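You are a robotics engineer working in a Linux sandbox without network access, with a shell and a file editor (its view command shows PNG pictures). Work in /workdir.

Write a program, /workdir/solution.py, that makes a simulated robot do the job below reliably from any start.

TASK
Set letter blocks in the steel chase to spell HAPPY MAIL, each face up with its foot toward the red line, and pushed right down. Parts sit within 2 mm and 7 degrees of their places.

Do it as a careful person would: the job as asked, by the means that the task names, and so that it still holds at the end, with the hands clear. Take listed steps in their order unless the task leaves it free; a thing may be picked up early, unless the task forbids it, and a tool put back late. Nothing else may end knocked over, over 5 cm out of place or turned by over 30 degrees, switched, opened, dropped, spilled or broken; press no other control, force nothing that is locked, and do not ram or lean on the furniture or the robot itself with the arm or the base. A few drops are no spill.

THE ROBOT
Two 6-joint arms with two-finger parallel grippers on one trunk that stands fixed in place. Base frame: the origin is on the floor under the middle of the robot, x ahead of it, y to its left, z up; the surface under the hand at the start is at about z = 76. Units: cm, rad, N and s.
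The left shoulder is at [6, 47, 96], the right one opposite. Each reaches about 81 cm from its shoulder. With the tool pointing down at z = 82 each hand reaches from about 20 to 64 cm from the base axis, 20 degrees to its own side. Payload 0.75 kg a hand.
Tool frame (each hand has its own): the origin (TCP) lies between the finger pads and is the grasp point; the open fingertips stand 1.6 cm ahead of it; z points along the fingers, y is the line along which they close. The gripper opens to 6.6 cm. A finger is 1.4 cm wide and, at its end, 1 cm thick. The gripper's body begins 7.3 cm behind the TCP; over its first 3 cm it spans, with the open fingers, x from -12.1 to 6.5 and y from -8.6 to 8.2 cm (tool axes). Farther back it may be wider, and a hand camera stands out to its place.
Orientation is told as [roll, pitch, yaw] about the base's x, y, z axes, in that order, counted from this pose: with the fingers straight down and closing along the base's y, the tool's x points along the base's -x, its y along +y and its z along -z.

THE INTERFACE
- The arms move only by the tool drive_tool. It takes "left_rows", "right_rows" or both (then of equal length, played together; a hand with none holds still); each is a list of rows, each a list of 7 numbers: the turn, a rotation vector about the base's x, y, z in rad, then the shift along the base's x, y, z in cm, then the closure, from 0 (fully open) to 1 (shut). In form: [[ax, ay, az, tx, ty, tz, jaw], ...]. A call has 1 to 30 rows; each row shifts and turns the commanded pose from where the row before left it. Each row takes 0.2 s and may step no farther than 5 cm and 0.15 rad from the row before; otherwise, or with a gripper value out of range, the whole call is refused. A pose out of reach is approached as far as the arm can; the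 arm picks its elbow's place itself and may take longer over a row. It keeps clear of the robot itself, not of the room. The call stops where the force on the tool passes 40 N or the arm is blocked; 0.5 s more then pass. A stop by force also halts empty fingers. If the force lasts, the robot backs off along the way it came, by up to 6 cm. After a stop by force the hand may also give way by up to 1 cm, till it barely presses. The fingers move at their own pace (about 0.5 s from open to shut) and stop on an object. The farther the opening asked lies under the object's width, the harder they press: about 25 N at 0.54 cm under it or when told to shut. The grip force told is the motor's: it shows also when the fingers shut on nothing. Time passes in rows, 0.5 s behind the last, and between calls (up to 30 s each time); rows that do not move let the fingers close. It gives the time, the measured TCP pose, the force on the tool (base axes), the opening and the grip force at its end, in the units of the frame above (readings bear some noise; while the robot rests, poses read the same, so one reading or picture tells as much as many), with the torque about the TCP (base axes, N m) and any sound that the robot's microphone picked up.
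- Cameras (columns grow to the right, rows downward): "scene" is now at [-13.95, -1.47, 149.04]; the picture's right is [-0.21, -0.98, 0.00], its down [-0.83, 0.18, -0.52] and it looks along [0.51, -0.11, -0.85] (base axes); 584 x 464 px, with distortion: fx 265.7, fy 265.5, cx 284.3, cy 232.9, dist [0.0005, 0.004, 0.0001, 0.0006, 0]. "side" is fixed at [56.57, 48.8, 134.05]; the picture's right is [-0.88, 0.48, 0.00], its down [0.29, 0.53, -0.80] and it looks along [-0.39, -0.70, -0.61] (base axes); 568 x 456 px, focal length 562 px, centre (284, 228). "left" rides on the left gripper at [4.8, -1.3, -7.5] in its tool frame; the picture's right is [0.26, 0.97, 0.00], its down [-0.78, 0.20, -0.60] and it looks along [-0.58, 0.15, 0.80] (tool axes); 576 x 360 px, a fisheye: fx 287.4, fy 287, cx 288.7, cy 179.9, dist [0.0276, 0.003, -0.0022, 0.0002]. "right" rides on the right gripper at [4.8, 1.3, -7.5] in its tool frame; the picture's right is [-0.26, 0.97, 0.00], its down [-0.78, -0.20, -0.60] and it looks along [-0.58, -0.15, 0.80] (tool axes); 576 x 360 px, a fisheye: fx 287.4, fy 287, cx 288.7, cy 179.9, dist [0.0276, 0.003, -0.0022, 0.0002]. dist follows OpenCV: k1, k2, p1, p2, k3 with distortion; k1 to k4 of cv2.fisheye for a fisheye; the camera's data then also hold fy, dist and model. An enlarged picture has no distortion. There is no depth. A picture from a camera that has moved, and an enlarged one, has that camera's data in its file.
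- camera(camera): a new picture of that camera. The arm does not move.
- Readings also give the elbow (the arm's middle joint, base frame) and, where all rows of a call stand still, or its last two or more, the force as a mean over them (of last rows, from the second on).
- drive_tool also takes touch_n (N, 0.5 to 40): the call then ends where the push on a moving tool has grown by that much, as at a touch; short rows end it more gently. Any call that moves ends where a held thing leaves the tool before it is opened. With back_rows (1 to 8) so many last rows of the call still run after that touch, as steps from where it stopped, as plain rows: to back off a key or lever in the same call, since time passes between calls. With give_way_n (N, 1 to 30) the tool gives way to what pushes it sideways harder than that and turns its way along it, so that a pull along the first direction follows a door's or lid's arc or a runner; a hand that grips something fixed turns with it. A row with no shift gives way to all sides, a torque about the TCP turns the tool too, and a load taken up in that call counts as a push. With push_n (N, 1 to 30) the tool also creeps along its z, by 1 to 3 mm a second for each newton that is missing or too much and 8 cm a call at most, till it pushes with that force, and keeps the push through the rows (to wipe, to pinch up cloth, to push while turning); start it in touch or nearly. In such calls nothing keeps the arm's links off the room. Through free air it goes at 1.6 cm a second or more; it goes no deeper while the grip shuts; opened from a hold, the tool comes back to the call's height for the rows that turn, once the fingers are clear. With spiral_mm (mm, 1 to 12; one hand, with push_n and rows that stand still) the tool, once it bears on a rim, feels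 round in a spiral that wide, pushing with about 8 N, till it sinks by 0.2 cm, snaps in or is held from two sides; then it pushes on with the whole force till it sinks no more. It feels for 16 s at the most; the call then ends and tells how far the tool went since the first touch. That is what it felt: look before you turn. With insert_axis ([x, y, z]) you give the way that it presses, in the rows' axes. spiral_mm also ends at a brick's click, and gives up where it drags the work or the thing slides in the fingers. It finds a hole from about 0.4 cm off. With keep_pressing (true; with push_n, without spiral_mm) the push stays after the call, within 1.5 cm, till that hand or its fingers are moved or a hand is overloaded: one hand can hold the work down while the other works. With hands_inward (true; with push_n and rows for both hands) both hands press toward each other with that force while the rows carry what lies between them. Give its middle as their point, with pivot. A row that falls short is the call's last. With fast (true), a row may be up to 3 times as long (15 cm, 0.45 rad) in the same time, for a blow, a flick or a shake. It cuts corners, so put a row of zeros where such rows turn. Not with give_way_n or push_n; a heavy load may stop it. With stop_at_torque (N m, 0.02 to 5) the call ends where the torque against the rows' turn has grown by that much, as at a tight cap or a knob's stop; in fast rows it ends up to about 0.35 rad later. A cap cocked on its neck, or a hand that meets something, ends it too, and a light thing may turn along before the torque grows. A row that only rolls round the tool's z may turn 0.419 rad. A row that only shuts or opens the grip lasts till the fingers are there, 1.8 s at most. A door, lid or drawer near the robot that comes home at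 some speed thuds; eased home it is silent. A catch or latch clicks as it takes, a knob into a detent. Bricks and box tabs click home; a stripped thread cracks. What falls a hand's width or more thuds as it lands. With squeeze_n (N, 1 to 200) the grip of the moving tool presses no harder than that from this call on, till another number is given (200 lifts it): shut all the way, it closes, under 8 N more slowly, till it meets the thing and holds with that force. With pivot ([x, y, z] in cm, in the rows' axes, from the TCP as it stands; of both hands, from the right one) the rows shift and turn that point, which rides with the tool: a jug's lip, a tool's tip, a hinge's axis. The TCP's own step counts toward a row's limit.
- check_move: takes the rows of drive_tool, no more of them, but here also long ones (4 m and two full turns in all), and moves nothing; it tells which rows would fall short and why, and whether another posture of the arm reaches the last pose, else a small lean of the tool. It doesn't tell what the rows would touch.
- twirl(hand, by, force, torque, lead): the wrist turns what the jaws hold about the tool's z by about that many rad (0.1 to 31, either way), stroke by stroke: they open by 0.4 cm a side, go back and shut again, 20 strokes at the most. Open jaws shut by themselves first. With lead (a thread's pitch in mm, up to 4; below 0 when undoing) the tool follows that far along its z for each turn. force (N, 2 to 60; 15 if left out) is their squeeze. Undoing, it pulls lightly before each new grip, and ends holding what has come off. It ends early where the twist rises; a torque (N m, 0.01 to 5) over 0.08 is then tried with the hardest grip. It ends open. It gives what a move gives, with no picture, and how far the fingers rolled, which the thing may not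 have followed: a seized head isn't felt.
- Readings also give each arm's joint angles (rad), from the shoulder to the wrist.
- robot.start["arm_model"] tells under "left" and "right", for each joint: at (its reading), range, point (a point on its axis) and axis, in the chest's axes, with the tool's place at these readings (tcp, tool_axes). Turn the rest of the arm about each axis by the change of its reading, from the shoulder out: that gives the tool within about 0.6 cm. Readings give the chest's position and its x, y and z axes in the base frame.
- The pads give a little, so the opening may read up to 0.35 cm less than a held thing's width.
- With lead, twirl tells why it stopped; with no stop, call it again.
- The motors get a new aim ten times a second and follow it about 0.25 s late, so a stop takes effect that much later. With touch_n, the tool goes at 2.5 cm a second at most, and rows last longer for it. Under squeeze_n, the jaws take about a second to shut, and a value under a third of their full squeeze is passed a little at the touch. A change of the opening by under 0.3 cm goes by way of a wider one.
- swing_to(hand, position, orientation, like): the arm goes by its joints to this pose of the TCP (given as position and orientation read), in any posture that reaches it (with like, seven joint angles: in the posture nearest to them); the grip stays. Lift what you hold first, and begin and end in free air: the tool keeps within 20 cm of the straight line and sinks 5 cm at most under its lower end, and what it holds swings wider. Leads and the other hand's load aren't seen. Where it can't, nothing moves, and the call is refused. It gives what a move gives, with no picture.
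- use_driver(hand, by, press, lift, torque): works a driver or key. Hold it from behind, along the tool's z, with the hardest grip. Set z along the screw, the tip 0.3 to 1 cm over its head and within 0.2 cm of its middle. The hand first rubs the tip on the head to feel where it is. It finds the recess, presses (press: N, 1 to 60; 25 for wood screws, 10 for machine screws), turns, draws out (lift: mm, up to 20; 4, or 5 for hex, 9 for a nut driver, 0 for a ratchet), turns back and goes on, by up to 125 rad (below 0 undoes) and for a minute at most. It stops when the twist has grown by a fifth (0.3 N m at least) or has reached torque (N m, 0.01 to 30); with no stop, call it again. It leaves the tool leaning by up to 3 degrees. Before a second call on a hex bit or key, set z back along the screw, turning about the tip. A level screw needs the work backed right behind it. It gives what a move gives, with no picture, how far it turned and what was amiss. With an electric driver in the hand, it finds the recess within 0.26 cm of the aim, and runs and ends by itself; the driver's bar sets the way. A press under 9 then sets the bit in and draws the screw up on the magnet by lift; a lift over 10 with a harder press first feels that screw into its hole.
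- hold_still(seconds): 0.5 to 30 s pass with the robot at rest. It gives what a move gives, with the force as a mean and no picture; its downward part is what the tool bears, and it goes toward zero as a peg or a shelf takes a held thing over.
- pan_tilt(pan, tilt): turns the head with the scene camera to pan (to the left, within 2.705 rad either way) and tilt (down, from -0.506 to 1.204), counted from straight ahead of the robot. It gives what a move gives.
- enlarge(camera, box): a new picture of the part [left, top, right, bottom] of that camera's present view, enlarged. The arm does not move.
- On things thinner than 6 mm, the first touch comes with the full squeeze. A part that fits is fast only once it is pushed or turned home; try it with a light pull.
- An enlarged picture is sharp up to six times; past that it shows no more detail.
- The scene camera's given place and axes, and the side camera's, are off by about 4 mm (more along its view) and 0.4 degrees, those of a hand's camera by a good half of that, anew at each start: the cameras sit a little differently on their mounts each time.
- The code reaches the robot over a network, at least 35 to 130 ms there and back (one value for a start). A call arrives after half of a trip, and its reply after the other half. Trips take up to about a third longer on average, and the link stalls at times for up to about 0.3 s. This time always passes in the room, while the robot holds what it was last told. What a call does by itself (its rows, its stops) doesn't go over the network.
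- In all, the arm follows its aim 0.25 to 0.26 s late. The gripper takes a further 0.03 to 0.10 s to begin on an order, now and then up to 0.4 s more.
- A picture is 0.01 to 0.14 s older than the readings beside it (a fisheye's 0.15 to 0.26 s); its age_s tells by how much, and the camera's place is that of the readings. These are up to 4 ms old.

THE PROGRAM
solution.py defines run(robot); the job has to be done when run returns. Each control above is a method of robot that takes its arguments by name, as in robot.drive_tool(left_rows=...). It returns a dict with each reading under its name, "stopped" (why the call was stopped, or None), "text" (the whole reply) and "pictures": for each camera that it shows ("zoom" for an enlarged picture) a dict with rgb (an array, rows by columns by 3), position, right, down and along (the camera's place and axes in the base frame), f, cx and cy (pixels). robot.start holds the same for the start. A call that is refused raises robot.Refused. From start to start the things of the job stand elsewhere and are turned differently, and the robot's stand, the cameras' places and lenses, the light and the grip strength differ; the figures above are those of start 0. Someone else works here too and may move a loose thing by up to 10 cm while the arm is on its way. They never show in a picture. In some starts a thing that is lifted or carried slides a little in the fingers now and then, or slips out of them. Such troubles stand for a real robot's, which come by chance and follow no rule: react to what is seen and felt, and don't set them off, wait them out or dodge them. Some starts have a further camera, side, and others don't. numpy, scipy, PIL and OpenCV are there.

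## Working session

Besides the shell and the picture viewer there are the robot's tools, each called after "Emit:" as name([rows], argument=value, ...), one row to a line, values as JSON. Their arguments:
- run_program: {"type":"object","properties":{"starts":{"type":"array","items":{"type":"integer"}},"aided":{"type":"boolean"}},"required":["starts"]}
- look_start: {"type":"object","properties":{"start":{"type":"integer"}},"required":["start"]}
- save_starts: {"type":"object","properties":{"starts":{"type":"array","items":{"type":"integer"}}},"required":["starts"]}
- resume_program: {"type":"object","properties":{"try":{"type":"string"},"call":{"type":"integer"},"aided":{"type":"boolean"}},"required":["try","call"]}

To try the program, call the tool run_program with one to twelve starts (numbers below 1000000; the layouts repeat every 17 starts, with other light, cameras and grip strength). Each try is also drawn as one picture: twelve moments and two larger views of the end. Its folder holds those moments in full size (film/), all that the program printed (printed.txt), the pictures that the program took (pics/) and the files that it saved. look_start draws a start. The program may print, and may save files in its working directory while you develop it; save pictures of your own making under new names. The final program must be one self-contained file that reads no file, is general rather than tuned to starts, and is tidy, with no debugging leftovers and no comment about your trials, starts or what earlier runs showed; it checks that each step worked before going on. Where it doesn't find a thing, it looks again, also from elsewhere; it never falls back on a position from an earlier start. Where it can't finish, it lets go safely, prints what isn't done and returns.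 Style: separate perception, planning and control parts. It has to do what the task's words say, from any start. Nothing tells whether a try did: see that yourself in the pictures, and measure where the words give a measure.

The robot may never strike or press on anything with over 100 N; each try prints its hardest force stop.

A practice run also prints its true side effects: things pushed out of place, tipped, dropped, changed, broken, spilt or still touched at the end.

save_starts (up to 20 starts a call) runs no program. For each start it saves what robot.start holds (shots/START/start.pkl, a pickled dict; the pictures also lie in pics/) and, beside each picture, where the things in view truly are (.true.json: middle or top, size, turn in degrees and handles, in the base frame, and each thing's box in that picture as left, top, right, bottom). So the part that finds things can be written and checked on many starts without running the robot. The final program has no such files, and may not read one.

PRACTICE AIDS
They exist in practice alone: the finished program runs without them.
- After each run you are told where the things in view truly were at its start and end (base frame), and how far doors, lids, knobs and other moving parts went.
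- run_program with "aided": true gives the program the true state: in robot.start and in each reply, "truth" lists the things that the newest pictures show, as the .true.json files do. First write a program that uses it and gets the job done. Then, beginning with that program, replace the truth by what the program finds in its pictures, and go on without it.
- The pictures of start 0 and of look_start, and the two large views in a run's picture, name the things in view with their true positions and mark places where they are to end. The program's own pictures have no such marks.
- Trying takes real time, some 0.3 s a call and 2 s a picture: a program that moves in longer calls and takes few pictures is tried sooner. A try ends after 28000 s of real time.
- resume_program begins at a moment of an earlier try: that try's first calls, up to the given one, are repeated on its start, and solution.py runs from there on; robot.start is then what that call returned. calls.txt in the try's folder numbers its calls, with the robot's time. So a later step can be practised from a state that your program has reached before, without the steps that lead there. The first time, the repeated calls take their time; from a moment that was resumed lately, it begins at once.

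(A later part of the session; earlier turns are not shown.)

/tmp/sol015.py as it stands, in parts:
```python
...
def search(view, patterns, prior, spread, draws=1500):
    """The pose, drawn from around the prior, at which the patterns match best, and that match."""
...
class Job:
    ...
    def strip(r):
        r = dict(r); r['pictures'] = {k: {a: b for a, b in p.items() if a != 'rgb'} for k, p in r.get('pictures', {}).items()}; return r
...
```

View /workdir/pics/a.png

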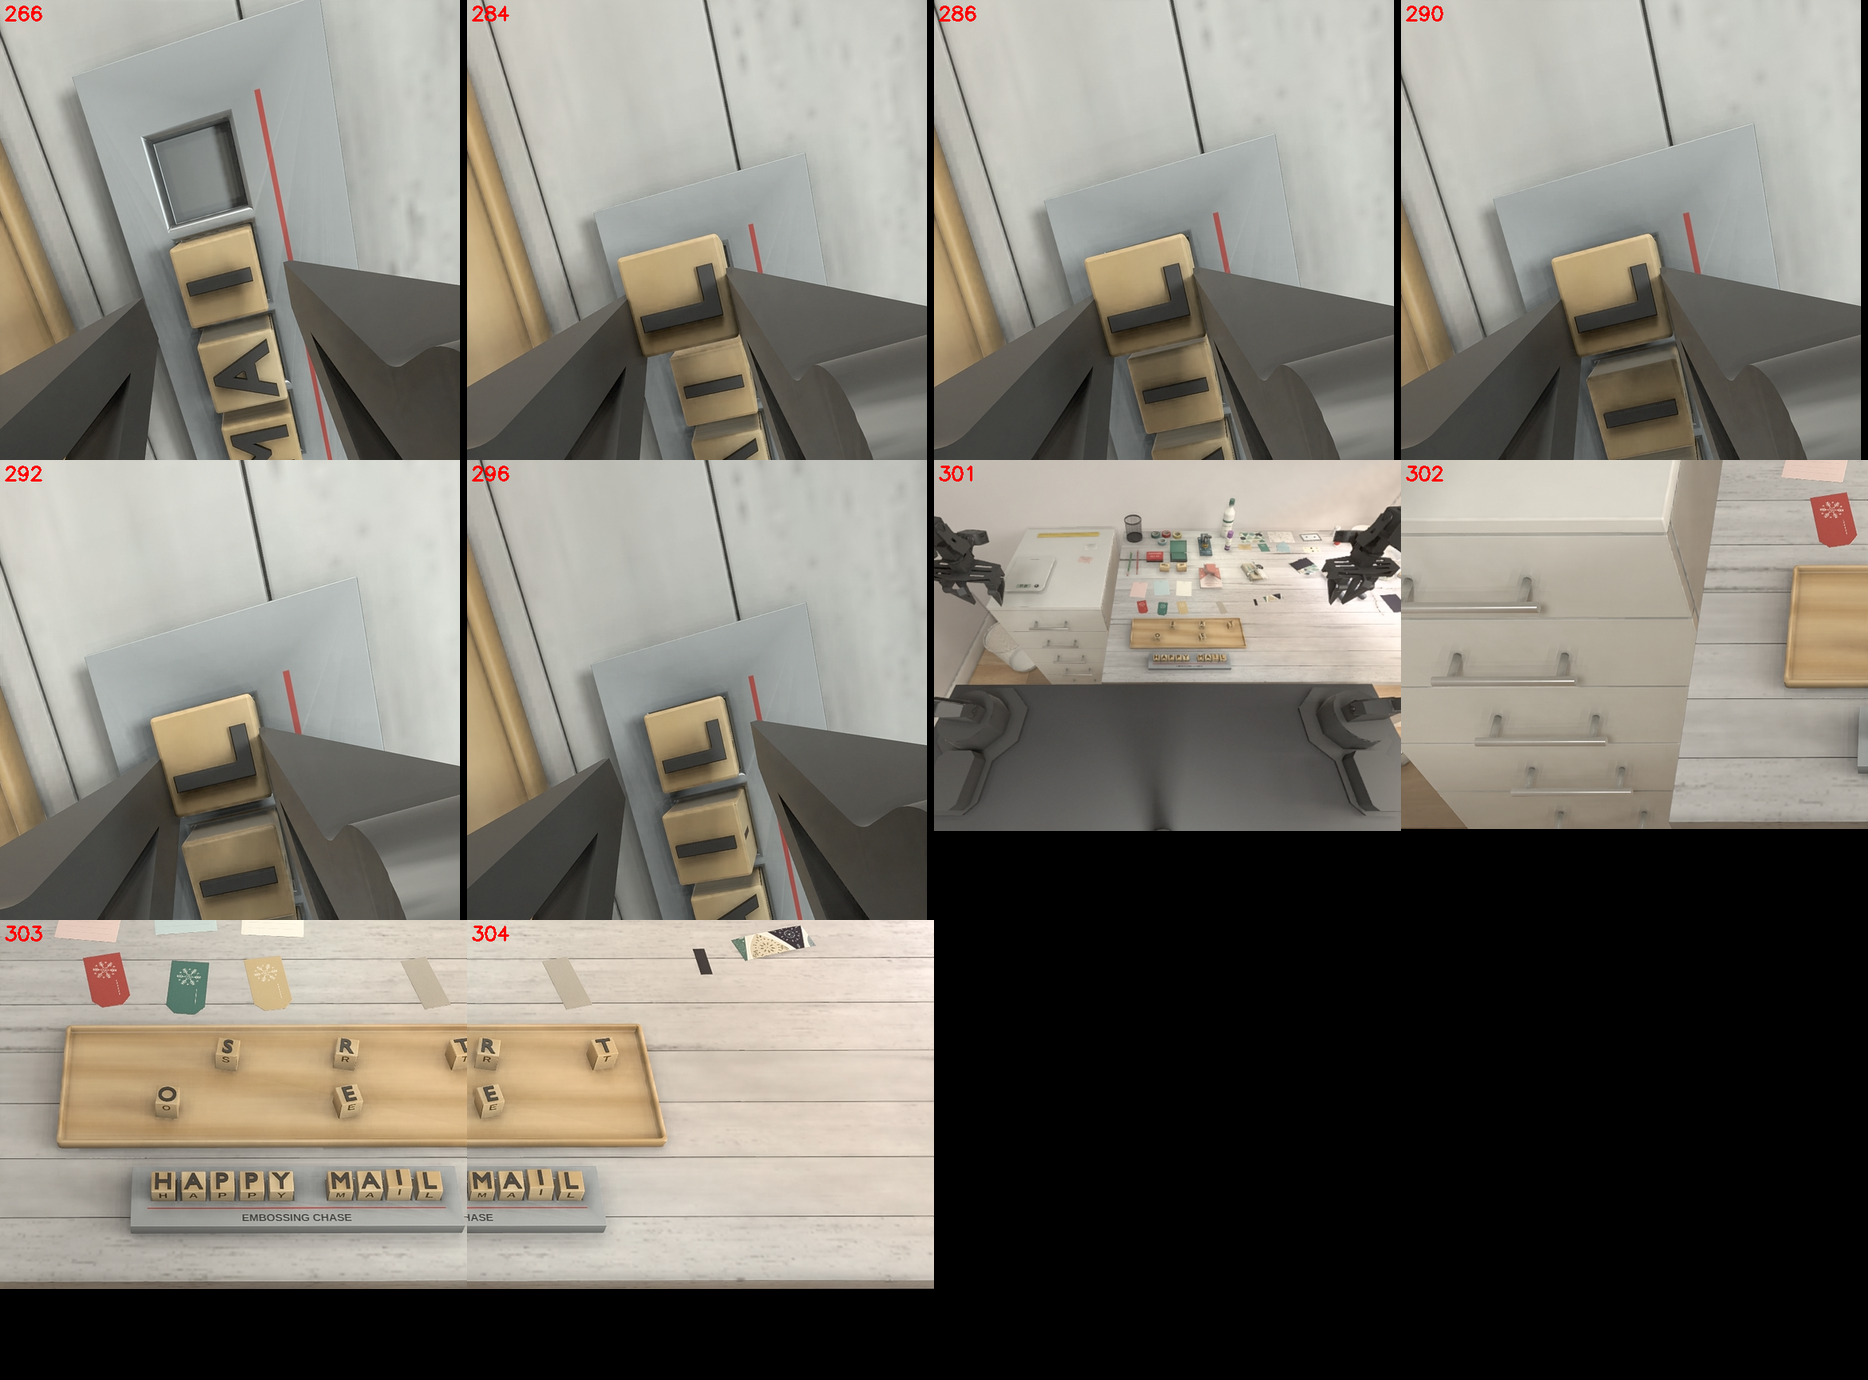

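```bash
cd /workdir; grep "hold change" runs/015_*/diag.txt | sed 's/runs.015_start//; s/.diag.txt//' | python3 -c "
import sys,re,numpy as np
for l in sys.stdin:
    v=np.array(re.search(r'change \[(.*)\]',l)[1].split(),float)
    if abs(v[:3]).max()>2.2 or abs(v[3:]).max()>4: print(l.strip())
"; grep -h HELD runs/015_*/diag.txt | awk '{print int($NF*10)/10}' | sort | uniq -c | tr '\n' ' '; echo; for s in 115 125; do grep "HELD\|TRANSFER" runs/015_start$s/diag.txt | python3 -c "
import sys,re,numpy as np
for l in sys.stdin:
    if 'TRANS' in l: print('\n',l.split()[2],l.split()[3],end=': ')
    else:
        v=np.array(re.search(r'mm \[(.*)\]',l)[1].split(),float)
        if v[2]<3: print('(%.1f %.1f %.1f)'%tuple(v),end=' ')
"; done
```

```text
112:[73]   hold change [-0.04  0.14 -0.01 -0.44 -4.03  0.2 ]
112:[151]   hold change [-0.19  0.06 -0.07 -0.05  4.86  0.28]
117:[129]   hold change [-0.61 -0.04 -2.45  0.22  0.72 -0.31]
     16 0.7      60 0.8     124 0.9     196 1     106 1.1      64 1.2      13 1.3 

 H right: (-0.6 0.3 -2.0) (0.1 0.2 -5.1) (-0.4 0.2 -9.2) 
 A left: (1.0 -1.1 -1.2) (0.6 0.5 -1.9) (-0.9 0.8 -1.7) (-0.6 -0.3 -5.4) (0.1 -0.2 -9.5) 
 P right: (-1.1 0.9 -2.1) (0.6 -0.3 -1.7) (-0.6 0.1 -6.2) (-1.6 1.0 -10.1) 
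 P right: (-3.7 1.6 -0.3) (-0.9 -0.0 -1.9) (-1.4 1.0 -1.4) (0.2 -0.1 -1.9) (-0.9 0.7 -9.2) 
 Y right: (0.0 -0.1 -4.6) (-1.6 1.2 -9.6) 
 M right: (0.2 -0.2 -5.2) (-0.4 0.3 -9.4) 
 A right: (-0.6 0.5 -4.3) (-0.4 0.4 -9.5) 
 I right: (0.2 0.5 -2.0) (-1.4 0.2 -1.7) (-0.1 -0.1 -4.1) (-1.3 0.6 -9.9) 
 L left: 
 L right: (-0.2 0.0 -5.7) (-1.1 0.7 -9.9) 
 H right: (0.3 -0.3 -5.6) (-0.7 0.5 -9.2) 
 A left: (-0.6 -0.3 -7.3) (-0.5 0.0 -9.9) 
 P right: (0.3 -0.3 -5.4) (-0.5 -0.1 -9.3) 
 P right: (-1.6 1.2 -1.1) (-1.3 1.2 -1.5) (2.6 -1.8 -0.2) (0.1 -0.3 -5.7) (0.3 -0.2 -9.0) 
 Y right: (-0.4 0.3 -5.5) (-1.7 0.9 -9.9) 
 M right: (0.3 0.4 -5.7) (0.1 0.6 -9.8) 
 A right: (-1.5 1.1 -1.3) (-0.3 0.1 -5.1) (0.1 0.1 -9.1) 
 I left: 
 I right: (-0.7 0.6 -1.6) (0.5 -0.3 -3.8) (0.2 -0.1 -8.7) 
 L left: 
 L right: (-0.8 0.1 -2.2) (-0.4 0.7 -2.4) (-1.1 0.9 -1.9) (1.1 0.5 -2.2) (0.1 -0.4 -5.2) (-0.1 0.1 -9.3) 
```

```bash
cd /workdir && wc -l src/* && cat build.sh && cat src/a_geometry.py src/b_things.py
```

```text
  129 src/a_geometry.py
   81 src/b_things.py
  331 src/c_vision.py
  160 src/d_survey.py
  127 src/e_handeye.py
  144 src/f_planning.py
  162 src/g_control.py
  235 src/h_job.py
 1369 total
#!/bin/bash
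cd /workdir
cat src/[a-z]_*.py > solution.py
if [ "$1" = dev ]; then
  python3 -c "print('HOOKS = ' + repr(open('dev/hooks.py').read()))" >> solution.py
  cat dev/wrap.py >> solution.py
fi
python3 -m py_compile solution.py && wc -l solution.py
"""Sets letter blocks into the steel chase so that they spell HAPPY MAIL.

Lengths are in cm and angles in rad. A pose is a 4 x 4 matrix.
"""
import itertools
from dataclasses import dataclass, replace

import cv2
import numpy as np
from scipy.ndimage import gaussian_filter, map_coordinates
from scipy.spatial.transform import Rotation

# ======================================================================
# Geometry
# ======================================================================

X, Y, Z = np.eye(3)
FINGERS_DOWN = np.diag([-1.0, 1.0, -1.0, 1.0])


def frame(shift=(0, 0, 0), turn=(0, 0, 0)):
    pose = np.eye(4)
    pose[:3, :3] = cv2.Rodrigues(np.array(turn, float))[0]
    pose[:3, 3] = shift
    return pose


def inverse(pose):
    result = np.eye(4)
    result[:3, :3] = pose[:3, :3].T
    result[:3, 3] = -pose[:3, 3] @ pose[:3, :3]
    return result


def carry(pose, points):
    return np.asarray(points, float) @ pose[:3, :3].T + pose[:3, 3]


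def turn_of(matrix):
    return Rotation.from_matrix(matrix[:3, :3]).as_rotvec()


def nudged(pose, step):
    """The pose shifted by step[:3] and turned by step[3:], in its own axes."""
    return pose @ frame(step[:3], step[3:])


def step_to(pose, other):
    """The step with which nudged() takes the pose to the other."""
    change = inverse(pose) @ other
    return np.r_[change[:3, 3], turn_of(change)]


def raised(pose, height):
    return frame(height * Z) @ pose


def heading(pose):
    return np.arctan2(pose[1, 0], pose[0, 0])


def tilt(pose):
    """The angle between the pose's z and the upright."""
    return np.arccos(np.clip(pose[2, 2], -1, 1))


def wrap(angle):
    return (angle + np.pi) % (2 * np.pi) - np.pi


def unit(vectors):
    return vectors / np.maximum(np.linalg.norm(vectors, axis=-1, keepdims=True), 1e-9)


def tool_reading(reply, side):
    turn = Rotation.from_euler("xyz", reply[side + "_orientation"]).as_rotvec()
    return frame(reply[side + "_position"], turn) @ FINGERS_DOWN


class Chain:
    """Kinematics of an arm: waist, shoulder, elbow and a roll-pitch-roll wrist."""

    JOINTS = [0, 1, 3, 4, 5, 6]

    def __init__(self, start, side):
        model = start["arm_model"][side]
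        points = np.array(model["point"])[self.JOINTS]
        angles = np.array(model["at"])[self.JOINTS]
        self.limits = np.array(model["range"])[self.JOINTS]
        self.shoulder = start["chest position"] + points[1] @ np.array(start["chest axes"])
        upper = points[2] - points[1]
        self.upper = np.linalg.norm(upper)
        self.crank = np.arctan2(upper[:2] @ unit((points[4] - points[1])[:2]), upper[2]) - angles[1]
        self.mirror = np.sign(model["axis"][0][2])
        self.fore = np.linalg.norm(points[4] - points[2])
        self.hand = np.linalg.norm(model["tcp"] - points[4])

    def as_told(self, q):
        """The joint angles as the robot counts them."""
        return np.insert(q * [self.mirror, 1, 1, self.mirror, 1, self.mirror], 2, 0)

    def reach(self, q):
        """Level distances from the shoulder to the elbow and to the wrist."""
        elbow = self.upper * np.sin(q[1] + self.crank)
        return elbow, elbow + self.fore * np.sin(q[1] + q[2])

    def pose(self, q):
        out = self.reach(q)[1]
        up = self.upper * np.cos(q[1] + self.crank) + self.fore * np.cos(q[1] + q[2])
        wrist = self.shoulder + [out * np.cos(q[0]), out * np.sin(q[0]), up]
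        return (frame(wrist, q[0] * Z) @ frame(turn=(q[1] + q[2]) * Y) @ frame(turn=q[3] * Z)
                @ frame(turn=q[4] * Y) @ frame(self.hand * Z, q[5] * Z))

    def stretch(self, pose):
        """Distance from the shoulder to the wrist, as a share of the greatest."""
        return np.linalg.norm(carry(pose, -self.hand * Z) - self.shoulder) / (self.upper + self.fore)

    def solve(self, pose):
        """Joint angles for a pose, elbow up; beyond reach the arm is straight."""
        arm = carry(pose, -self.hand * Z) - self.shoulder
        waist = np.arctan2(arm[1], arm[0])
        cosine = (arm @ arm - self.upper ** 2 - self.fore ** 2) / (2 * self.upper * self.fore)
        bend = np.arccos(np.clip(cosine, -1, 1))
        upper = (np.arctan2(np.hypot(arm[0], arm[1]), arm[2])
                 - np.arctan2(self.fore * np.sin(bend), self.upper + self.fore * np.cos(bend)))
        w = (frame(turn=waist * Z) @ frame(turn=(upper + bend) * Y)).T @ pose
        return np.array([waist, upper - self.crank, bend + self.crank, np.arctan2(w[1, 2], w[0, 2]),
                         np.arccos(np.clip(w[2, 2], -1, 1)), np.arctan2(w[2, 1], -w[2, 0])])


# ======================================================================
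# The things of the job
# ======================================================================

TEXT = "HAPPY MAIL"
TABLE_Z = 76.0
WORK_AREA = (20.0, 60.0, -44.0, 36.0)

# A block's frame lies in the middle of its letter's face, y toward the letter's head.
BLOCK_HALF, BLOCK_HEIGHT, BLOCK_ROUNDING, RELIEF = 1.0, 2.33, 0.08, 0.125

# The chase's frame lies in the middle of its top, x along the text, y away from the red line.
CHASE_HALF, CHASE_HEIGHT, PITCH = (13.75, 2.885), 1.43, 2.45
POCKET_Y, POCKET_DEPTH, POCKET_HALF, CHAMFER = 0.59, 0.9, 1.04, 0.1
POCKET_X = {slot: (slot - 4.5) * PITCH for slot, letter in enumerate(TEXT) if letter != " "}
LINE_Y, LINE_HALF = -1.197, (12.41, 0.067)

TRAY_HALF, TRAY_FLOOR, TRAY_RIM = (20.5, 6.75), 0.4, 1.1

# Outlines of the raised letters as x y pairs in 0.01 cm; a hole follows after a bar.
LETTER_OUTLINES = {
    "A": "-11 79 11 79 80 -79 46 -79 27 -36 -27 -36 -46 -79 -80 -79 | 0 29 13 -6 -13 -6",
    "E": "-48 79 48 79 48 49 -15 49 -15 15 45 15 45 -14 -15 -14 -15 -49 48 -49 48 -78 -48 -78",
    "H": "-68 79 -35 79 -35 15 35 15 35 79 68 79 68 -79 35 -79 35 -15 -35 -15 -35 -79 -68 -79",
    "I": "-16.5 79 16.5 79 16.5 -79 -16.5 -79",
    "L": "-49.5 79 -17 79 -17 -48.5 49.5 -48.5 49.5 -79 -49.5 -79",
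    "M": "-74 -79 -74 79 -46 79 0 23 46 79 74 79 74 -79 41 -79 41 22 4 -22 -4 -22 -41 22 -41 -79",
    "O": "81 0 75 31 57 57 31 74 0 80 -31 74 -57 57 -75 31 -81 0 -75 -31 -57 -57 -31 -74 0 -80 31 -74 57 -57 75 -31"
         " | 49 0 42 24 24 42 0 49 -24 42 -42 24 -49 0 -42 -24 -24 -42 0 -49 24 -42 42 -24",
    "P": "-52 79 0 79 20 77 33 71 44 60 50 47 52 32 49 16 43 4 30 -8 16 -14 -19 -15 -19 -79 -52 -79"
         " | -19 51 3 51 15 45 19 33 15 21 3 15 -19 15",
    "R": "-65 79 -20 80 -5 78 10 72 22 62 29 47 31 26 26 10 14 -4 64 -78 25 -78 -17 -14 -32 -14 -32 -78 -65 -78"
         " | -32 50 -14 50 -3 44 0 32 -4 20 -14 14 -32 14",
    "S": "6 78 -13 76 -30 70 -40 59 -46 38 -40 10 -26 -3 5 -22 14 -35 8 -47 -10 -49 -28 -40 -46 -20 -46 -61 -34 -71"
         " -12 -78 12 -76 27 -70 37 -60 44 -38 37 -8 21 7 -9 27 -15 39 -5 49 12 47 39 27 39 65 21 75",
    "T": "-67 79 67 79 67 48 16 48 16 -79 -16 -79 -16 48 -67 48",
    "Y": "-76 79 -37 79 0 32 37 79 76 79 16 1 16 -79 -16 -79 -16 1",
}

# The straight-sided letters of the words EMBOSSING CHASE on the chase's margin, and where each begins.
PRINT_OUTLINES = {
    "A": "0 0 23 64 38 64 61 0 48 0 42 16 19 16 13 0 | 22 26 30.5 52 39 26",
    "E": "0 0 0 64 50 64 50 54 13 54 13 37 47 37 47 27 13 27 13 10 52 10 52 0",
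    "H": "0 0 0 64 13 64 13 38 41 38 41 64 54 64 54 0 41 0 41 27 13 27 13 0",
    "I": "0 0 0 64 13 64 13 0",
    "M": "0 0 0 64 18 64 32 18 46 64 64 64 64 0 52 0 52 48 37 0 27 0 12 48 12 0",
    "N": "0 0 0 64 15 64 42 17 42 64 54 64 54 0 39 0 12 47 12 0",
}
PRINT_Y = -2.43
PRINT_X = [("E", -4.52), ("M", -3.905), ("I", -0.55), ("N", -0.28), ("H", 2.005), ("A", 2.635), ("E", 3.935)]

# A finger in the tool's axes, y counted outward from its inner face.
FULL_OPENING, FINGERTIP_X, FINGERTIP_Z = 6.6, 0.35, 1.64
FINGER_EDGES = [((0.65, 0.0, 1.64), (0.0, 0.0, 1.64)),
                ((-0.25, 0.02, 1.36), (-2.18, 0.55, -4.0)),
                ((1.47, 1.54, -1.5), (0.9, 0.37, 1.29))]
FINGER_BLADE = [(0.85, 0, 1.64), (-0.15, 0, 1.64), (0.85, 0.26, 1.6), (-0.15, 0.26, 1.6),
                (2.0, 2.6, -4.1), (2.1, 0.5, -3.9), (-2.2, 0.55, -4.0), (-2.2, 2.6, -4.0)]
FINGER_KNUCKLE = [(x, y, z) for y in (0.6, 1.7, 2.8)
                  for x, z in ((2.1, -3.8), (2.8, -4.4), (3.05, -4.9), (2.8, -5.8), (-1.0, -7.0), (-2.2, -4.0))]

BLOCK_CORNERS = np.array(list(itertools.product(*[(-BLOCK_HALF, BLOCK_HALF)] * 2, (0, -BLOCK_HEIGHT))))


def seat(slot):
    """The pose, in the chase's frame, of a block pushed right down."""
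    return frame((POCKET_X[slot], POCKET_Y, BLOCK_HEIGHT - POCKET_DEPTH))


def stand(place, quarter):
    """The pose, in the chase's frame, of a block that stands on the margin in front of a place of the text."""
    return frame(((place - 4.5) * PITCH, -1.85, BLOCK_HEIGHT), quarter * np.pi / 2 * Z)


@dataclass(eq=False)
class Block:
    letter: str
    pose: np.ndarray
    foot_known: bool = True
```

```bash
cd /workdir && cat src/c_vision.py
```

```text
# ======================================================================
# Perception: fitting known shapes to pictures
# ======================================================================

# The change of colour across an edge, from its left to its right.
DARK_TO_LIGHT = np.array([0.5, 0.4, 0.1])
INK_TO_WOOD = np.array([0.9, 0.1, -0.5])
RED_TO_GREY = np.array([-0.5, 0.6, 0.3])
ANY_CHANGE = np.zeros(3)


def sample(image, pixels):
    flat = pixels.reshape(-1, pixels.shape[-2], 2).astype(np.float32)
    values = cv2.remap(image, flat, None, cv2.INTER_LINEAR, borderMode=cv2.BORDER_CONSTANT)
    return values.reshape(pixels.shape[:-1] + image.shape[2:])


def redness(rgb):
    red, green, blue = np.moveaxis(rgb, -1, 0)
    return np.maximum(red - 2 * green + blue, 0) / (red + green + blue + 20)


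def warmth(rgb):
    return (rgb[..., 0] - rgb[..., 2]) / (rgb.sum(-1) + 20)


def brightness(rgb):
    return np.log(rgb @ DARK_TO_LIGHT.astype(np.float32) + 10)


def grid(xs, ys):
    return np.stack([*np.meshgrid(xs, ys), np.zeros((len(ys), len(xs)))], -1)


def box_corners(xs, ys, zs):
    return np.array(list(itertools.product(xs, ys, zs)), float)


def rectangle(x, y, half_x, half_y):
    return np.array([(-1, -1), (1, -1), (1, 1), (-1, 1)]) * [half_x, half_y] + [x, y]


def along_lines(lines, spacing, margin=0.0):
    """Evenly spaced points on (start, end) lines, and the lines' directions there."""
    points, tangents = [], []
    for start, end in np.array(lines, float):
        length = np.linalg.norm(end - start)
        count = max(1, round((length - 2 * margin) / spacing))
        ways = margin + (np.arange(count) + 0.5) / count * (length - 2 * margin)
        points.append(start + np.outer(ways / length, end - start))
        tangents.append(np.tile((end - start) / length, (count, 1)))
    return np.vstack(points), np.vstack(tangents)


def along_outlines(loops, spacing, margin=0.0):
    loops = [np.c_[corners, np.zeros(len(corners))] for corners in loops]
    return along_lines([line for loop in loops for line in zip(loop, np.roll(loop, -1, 0))], spacing, margin)


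def joined_edges(*groups):
    """Joins (points, tangents, colour change) groups into three arrays."""
    return (np.vstack([g[0] for g in groups]), np.vstack([g[1] for g in groups]),
            np.vstack([np.tile(g[2], (len(g[0]), 1)) for g in groups]))


class View:
    """A picture and its camera. Points are given in the camera's axes."""

    def __init__(self, picture):
        axes = np.transpose([picture["right"], picture["down"], picture["along"]])
        self.pose = frame(picture["position"], turn_of(axes))
        self.focal = np.array([picture["f"], picture.get("fy", picture["f"])])
        self.centre = np.array([picture["cx"], picture["cy"]])
        self.fisheye = picture["dist"] if picture.get("model") == "fisheye" else None
        self.rgb = picture["rgb"].astype(np.float32)
        self.clear = np.zeros(self.rgb.shape[:2], np.float32)
        self.clear[3:-3, 3:-3] = 1

    def project(self, points):
        side, depth = points[..., :2], np.maximum(points[..., 2:], 0.05)
        if self.fisheye is None:
            return side / depth * self.focal + self.centre
        angle = np.arctan2(np.linalg.norm(side, axis=-1, keepdims=True), depth)
        radius = angle * np.polyval([*self.fisheye[::-1], 1], angle ** 2)
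        return unit(side) * radius * self.focal + self.centre

    def cover(self, corners):
        """Marks what lies behind a convex body as hidden."""
        corners = ((corners[:, None] + corners) / 2).reshape(-1, 3)
        hull = cv2.convexHull(np.clip(self.project(corners), -2e4, 2e4).astype(np.int32))
        cv2.fillConvexPoly(self.clear, hull, 0)
        cv2.polylines(self.clear, [hull], True, 0, 5)

    def colours(self, points):
        """The colours at the points, and whether each is in plain sight."""
        pixels = self.project(points)
        return sample(self.rgb, pixels), sample(self.clear, pixels) > 0.99


class Lettering:
    """Dark letters on a plane, from (outline, x, y) items."""

    def __init__(self, items):
        self.loops = []
        for outline, x, y in items:
            for number, text in enumerate(outline.split("|")):
                loop = np.array(text.split(), np.float32).reshape(-1, 2) / 100
                anticlockwise = cv2.contourArea(loop, oriented=True) > 0
                self.loops.append((loop if anticlockwise == (number == 0) else loop[::-1]) + [x, y])
        self.outline, self.tangents = along_outlines(self.loops, 0.07, 0.04)

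    def ink(self, points):
        """The share of letter, from 0 to 1, at points of the plane."""
        drawing = np.zeros((1000, 1000), np.float32)
        cv2.fillPoly(drawing, [np.int32(np.round(loop * 100 + 500)) for loop in self.loops], 1)
        return sample(cv2.GaussianBlur(drawing, (0, 0), 5), points[..., :2] * 100 + 500)


class LetterShape(Lettering):
    """A letter block."""

    SLACK, LEAST_SCORE = 0.1, 1.42
    FACE = grid(*[np.linspace(-0.86, 0.86, 17)] * 2).reshape(-1, 3) - RELIEF / 2 * Z

    def __init__(self, letter):
        super().__init__([(LETTER_OUTLINES[letter], 0, 0)])
        self.bare = 1 - self.ink(self.FACE)

    def patterns(self, eye):
        return [(warmth, self.FACE, self.bare)]

    def edges(self, eye):
        wall_seen = ((eye - self.outline) * np.cross(self.tangents, Z)).sum(1) > 0
        letter = self.outline - RELIEF * np.outer(wall_seen, Z)
        return joined_edges((letter, self.tangents, INK_TO_WOOD), (*self.silhouette(eye), ANY_CHANGE))

    @staticmethod
    def silhouette(eye):
        middle = -(BLOCK_HEIGHT + RELIEF) / 2 * Z
        core = np.array([BLOCK_HALF, BLOCK_HALF, (BLOCK_HEIGHT - RELIEF) / 2]) - BLOCK_ROUNDING
        points, tangents = [], []
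        for one, two in itertools.combinations([X, Y, Z, -X, -Y, -Z], 2):
            tangent, centre = np.cross(one, two), middle + (one + two) * core
            if tangent.any() and ((eye - centre) @ one) * ((eye - centre) @ two) < 0:
                outward = unit(np.cross(tangent, eye - centre))
                centre = centre + BLOCK_ROUNDING * outward * np.sign(outward @ (one + two))
                points.append(centre + np.outer(np.linspace(-0.8, 0.8, 11), tangent))
                tangents.append(np.tile(tangent, (11, 1)))
        return np.vstack(points), np.vstack(tangents)


class ChaseShape:
    """The chase with its pockets, its red line and its print."""

    SLACK, LEAST_SCORE = 0.35, 0.9

    def __init__(self):
        pockets = [rectangle(x, POCKET_Y, POCKET_HALF, POCKET_HALF) for x in POCKET_X.values()]
        self.walls, self.tangents = along_outlines(pockets, 0.15, 0.12)
        self.outward = np.cross(self.tangents, Z)
        self.line = along_outlines([rectangle(0, LINE_Y, *LINE_HALF)], 0.2)
        self.line_ends = along_lines([[(end * LINE_HALF[0], LINE_Y - end * 0.03, 0),
                                       (end * LINE_HALF[0], LINE_Y + end * 0.03, 0)] for end in (-1, 1)], 0.002)
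        self.rim = along_outlines([rectangle(0, 0, *CHASE_HALF)], 0.3, 0.2)
        self.print = Lettering([(PRINT_OUTLINES[letter], x, PRINT_Y) for letter, x in PRINT_X])
        self.strip = grid(np.arange(-13.25, 13.3, 0.5), LINE_Y + np.array([-0.4, 0, 0.4])).reshape(-1, 3)

    @staticmethod
    def inset(points):
        """How far points lie inside the nearest pocket."""
        along = np.abs(points[..., :1] - list(POCKET_X.values())).min(-1)
        return POCKET_HALF - np.maximum(along, np.abs(points[..., 1] - POCKET_Y))

    def hollow(self, points):
        """The share of pocket, from 0 to 1, at points of the top."""
        return np.clip(0.5 + self.inset(points) / 0.4, 0, 1)

    @staticmethod
    def red(points):
        return np.exp(-((points[..., 1] - LINE_Y) / 0.2) ** 2) * (np.abs(points[..., 0]) < LINE_HALF[0])

    def patterns(self, eye):
        inside, outside = (self.walls[::3] + way * self.outward[::3] for way in (-0.2, 0.18))
        signs = np.repeat([-1.0, 1.0], len(inside))
        return [(brightness, np.vstack([inside - 0.1 * Z, outside]), signs), (redness, self.strip, self.red(self.strip))]

    def edges(self, eye):
        slant = ((eye - self.walls) * self.outward).sum(1) / eye[2]
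        mouths, floors = self.walls + CHAMFER * self.outward, self.walls - POCKET_DEPTH * Z
        brinks = np.where((slant[:, None] > 0) & (slant[:, None] < 1), self.walls - CHAMFER * Z, mouths)
        floor_seen = (slant < -0.05) & (self.inset(floors + (eye - floors) * POCKET_DEPTH / eye[2]) > 0.04)
        rim, along_rim = self.rim
        foot_seen = ((eye - rim) * np.cross(along_rim, Z)).sum(1) > 0.1 * eye[2]
        return joined_edges((brinks, self.tangents, DARK_TO_LIGHT),
                            (rim[foot_seen] - CHASE_HEIGHT * Z, along_rim[foot_seen], ANY_CHANGE),
                            (floors[floor_seen], self.tangents[floor_seen], -DARK_TO_LIGHT),
                            (self.print.outline, self.print.tangents, DARK_TO_LIGHT),
                            (*self.line, RED_TO_GREY), (*self.line_ends, RED_TO_GREY), (*self.rim, ANY_CHANGE))


class FingersShape:
    """The two fingers at an opening, in the tool's frame."""

    def __init__(self, opening):
        self.opening = opening
        points, tangents = along_lines(FINGER_EDGES, 0.15)
        self.points = np.vstack([self.placed(points, side) for side in (-1, 1)])
        self.tangents = np.vstack([tangents * [side, 1, side] for side in (-1, 1)])

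    def placed(self, points, side):
        return (np.array(points) + self.opening / 2 * Y) * [1, side, 1]

    def bodies(self):
        return [self.placed(part, side) for part in (FINGER_BLADE, FINGER_KNUCKLE) for side in (-1, 1)]

    def edges(self, eye):
        return joined_edges((self.points, self.tangents, DARK_TO_LIGHT))

    def patterns(self, eye):
        across = 0.15 * unit(np.cross(self.tangents, eye - self.points))
        signs = np.repeat([1.0, -1.0], len(across))
        return [(brightness, np.vstack([self.points + across, self.points - across]), signs)]


LETTERS = {letter: LetterShape(letter) for letter in LETTER_OUTLINES}
CHASE = ChaseShape()


def correlation(seen, expected, weights):
    """Weighted correlation along the last axis; low where little is in sight."""
    total = weights.sum(-1, keepdims=True) + 1e-6
    seen = seen - (seen * weights).sum(-1, keepdims=True) / total
    expected = expected - (expected * weights).sum(-1, keepdims=True) / total
    norm = np.sqrt((weights * seen ** 2).sum(-1) * (weights * expected ** 2).sum(-1)) + 1e-6
    return (weights * seen * expected).sum(-1) / norm * np.minimum(total[..., 0] / 40, 1)


def search(view, patterns, prior, spread, draws=1500):
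    """The pose, drawn from around the prior, at which the patterns match best, and that match."""
    rng = np.random.default_rng(0)
    values, vectors = np.linalg.eigh(spread)
    root = vectors * np.sqrt(np.maximum(values, 0))
    pixels_per_cm = view.focal[0] / np.linalg.norm(prior[:3, 3])
    best = np.zeros((1, 6))
    for width, blur in ((1.0, 0.14), (0.4, 0.11), (0.16, 0.08), (0.06, 0.06)):
        tried = np.repeat(best, draws // len(best), 0)
        tried = np.vstack([best, tried + width * rng.normal(size=tried.shape)])
        steps = tried @ root.T
        turns = (prior[:3, :3] @ Rotation.from_rotvec(steps[:, 3:]).as_matrix()).astype(np.float32)
        origins = carry(prior, steps[:, None, :3]).astype(np.float32)
        match = 0
        for feature, points, expected in patterns:
            image = gaussian_filter(feature(view.rgb), blur * pixels_per_cm)
            pixels = view.project(points.astype(np.float32) @ turns.transpose(0, 2, 1) + origins)
            match = match + correlation(sample(image, pixels), expected, sample(view.clear, pixels)) / len(patterns)
        order = np.argsort(0.002 * (tried ** 2).sum(1) - match)
        best, draws = tried[order[:max(2, int(30 * width))]], min(draws, 900)
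    return nudged(prior, root @ best[0]), float(match[order[0]])


def find_edges(view, pixels, along, changes, radius):
    """The clearest edges near each pixel: how far to its right they lie, and how well they show (0 to 1)."""
    offsets = np.arange(-radius - 1, radius + 1.1, 0.25)
    lines = pixels[:, None] + offsets[:, None] * along[:, None, ::-1] * [-1, 1]
    smooth = cv2.GaussianBlur(view.rgb, (0, 0), 0.6)
    profile = sum(sample(smooth, lines + shift * along[:, None]) for shift in (-2, -1, 0, 1, 2)) / 5
    slope = profile[:, 6:] - profile[:, :-6]
    unsigned = np.linalg.norm(slope, axis=-1) * 0.6 + np.abs(slope[..., 0] - slope[..., 2])
    response = np.where(changes.any(1)[:, None], (slope * changes[:, None]).sum(-1), unsigned)
    strength = np.maximum(response[:, 1:-1] - 2, 0) * (sample(view.clear, lines[:, 4:-4]) > 0.99)
    strength *= (response[:, 1:-1] >= response[:, :-2]) & (response[:, 1:-1] > response[:, 2:])
    peaks = np.argsort(-strength, 1)[:, :2 + int(radius / 4)]
    strength = np.take_along_axis(strength, peaks, 1)
    return offsets[4:-4][peaks], strength / (strength + 10)


@dataclass
class Sighting:
    """A thing's pose in the camera's axes, how firmly the picture fixes it, and the share of its edges found."""
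    pose: np.ndarray
    information: np.ndarray
    support: float


def fit(view, shape, prior, spread, pose, slack=0.15):
    """Lays the shape's edges on the picture's, from many first guesses within about the slack of the pose."""
    rng = np.random.default_rng(0)
    stiffness = np.linalg.inv(spread + 1e-7 * np.eye(6))
    distance = min(np.linalg.norm(pose[:3, 3]), 14.0)
    for radius, tries in ((max(4, round(slack * view.focal[0] / distance)), 80), (3, 8), (2, 1)):
        points, tangents, changes = shape.edges(inverse(pose)[:3, 3])
        pixels = view.project(carry(pose, points))
        shown = sample(view.clear, pixels) > 0.99
        if shown.sum() < 12:
            return Sighting(pose, np.zeros((6, 6)), 0.0)
        points, tangents, changes, pixels = points[shown], tangents[shown], changes[shown], pixels[shown]
        along = unit(view.project(carry(pose, points + 0.01 * tangents)) - pixels)
        offsets, quality = find_edges(view, pixels, along, changes, radius)
        moved = np.stack([view.project(carry(nudged(pose, 1e-4 * axis), points)) - pixels for axis in np.eye(6)], 1)
        slopes = (moved * along[:, None, ::-1] * [-1, 1]).sum(-1) / 1e-4
        leeway = np.linalg.inv(stiffness + slopes.T @ slopes / len(slopes) / (0.35 * radius) ** 2)
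        steps = rng.normal(size=(tries, 6)) @ np.linalg.cholesky(leeway).T
        steps[0] = 0
        off_prior = step_to(prior, pose)
        for blur in np.geomspace(min(2.5, radius / 2), 0.7, 10):
            matches = quality * np.exp(-0.5 * ((offsets - (steps @ slopes.T)[..., None]) / blur) ** 2)
            totals = matches.sum(-1) + 0.25
            information = (slopes.T * (1 - 0.25 / totals)[:, None]) @ slopes / (2 * blur ** 2)
            pulls = ((matches * offsets).sum(-1) / totals) @ slopes / (2 * blur ** 2) - stiffness @ off_prior
            steps = np.linalg.solve(information + stiffness, pulls[..., None])[..., 0]
        best = np.argmax(np.log(totals).sum(1) - ((steps + off_prior) @ stiffness * (steps + off_prior)).sum(1))
        pose = nudged(pose, steps[best])
    found = matches[best].sum(-1)[changes.any(1)] > 0.1
    return Sighting(pose, information[best], found.sum() / max(len(found), 25))


def recognise(view, shape, prior, spread):
    """A sighting of the shape near the prior, or None where it doesn't show."""
    wide = np.trace(spread[:3, :3]) > 0.5
    guess, match = search(view, shape.patterns(inverse(prior)[:3, 3]), prior, spread, 4000 if wide else 900)
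    sighting = fit(view, shape, prior, spread, guess, shape.SLACK)
    return sighting if match + sighting.support > shape.LEAST_SCORE else None


def variances(shift, turn, pivot=(0, 0, 0)):
    """The spread of a pose that may be shifted, and turned about a point, by about so much."""
    lever = np.eye(6)
    lever[:3, 3:] = np.cross(pivot, np.eye(3)).T
    return lever @ np.diag(np.r_[np.broadcast_to(shift, 3), np.broadcast_to(turn, 3)] ** 2) @ lever.T
```

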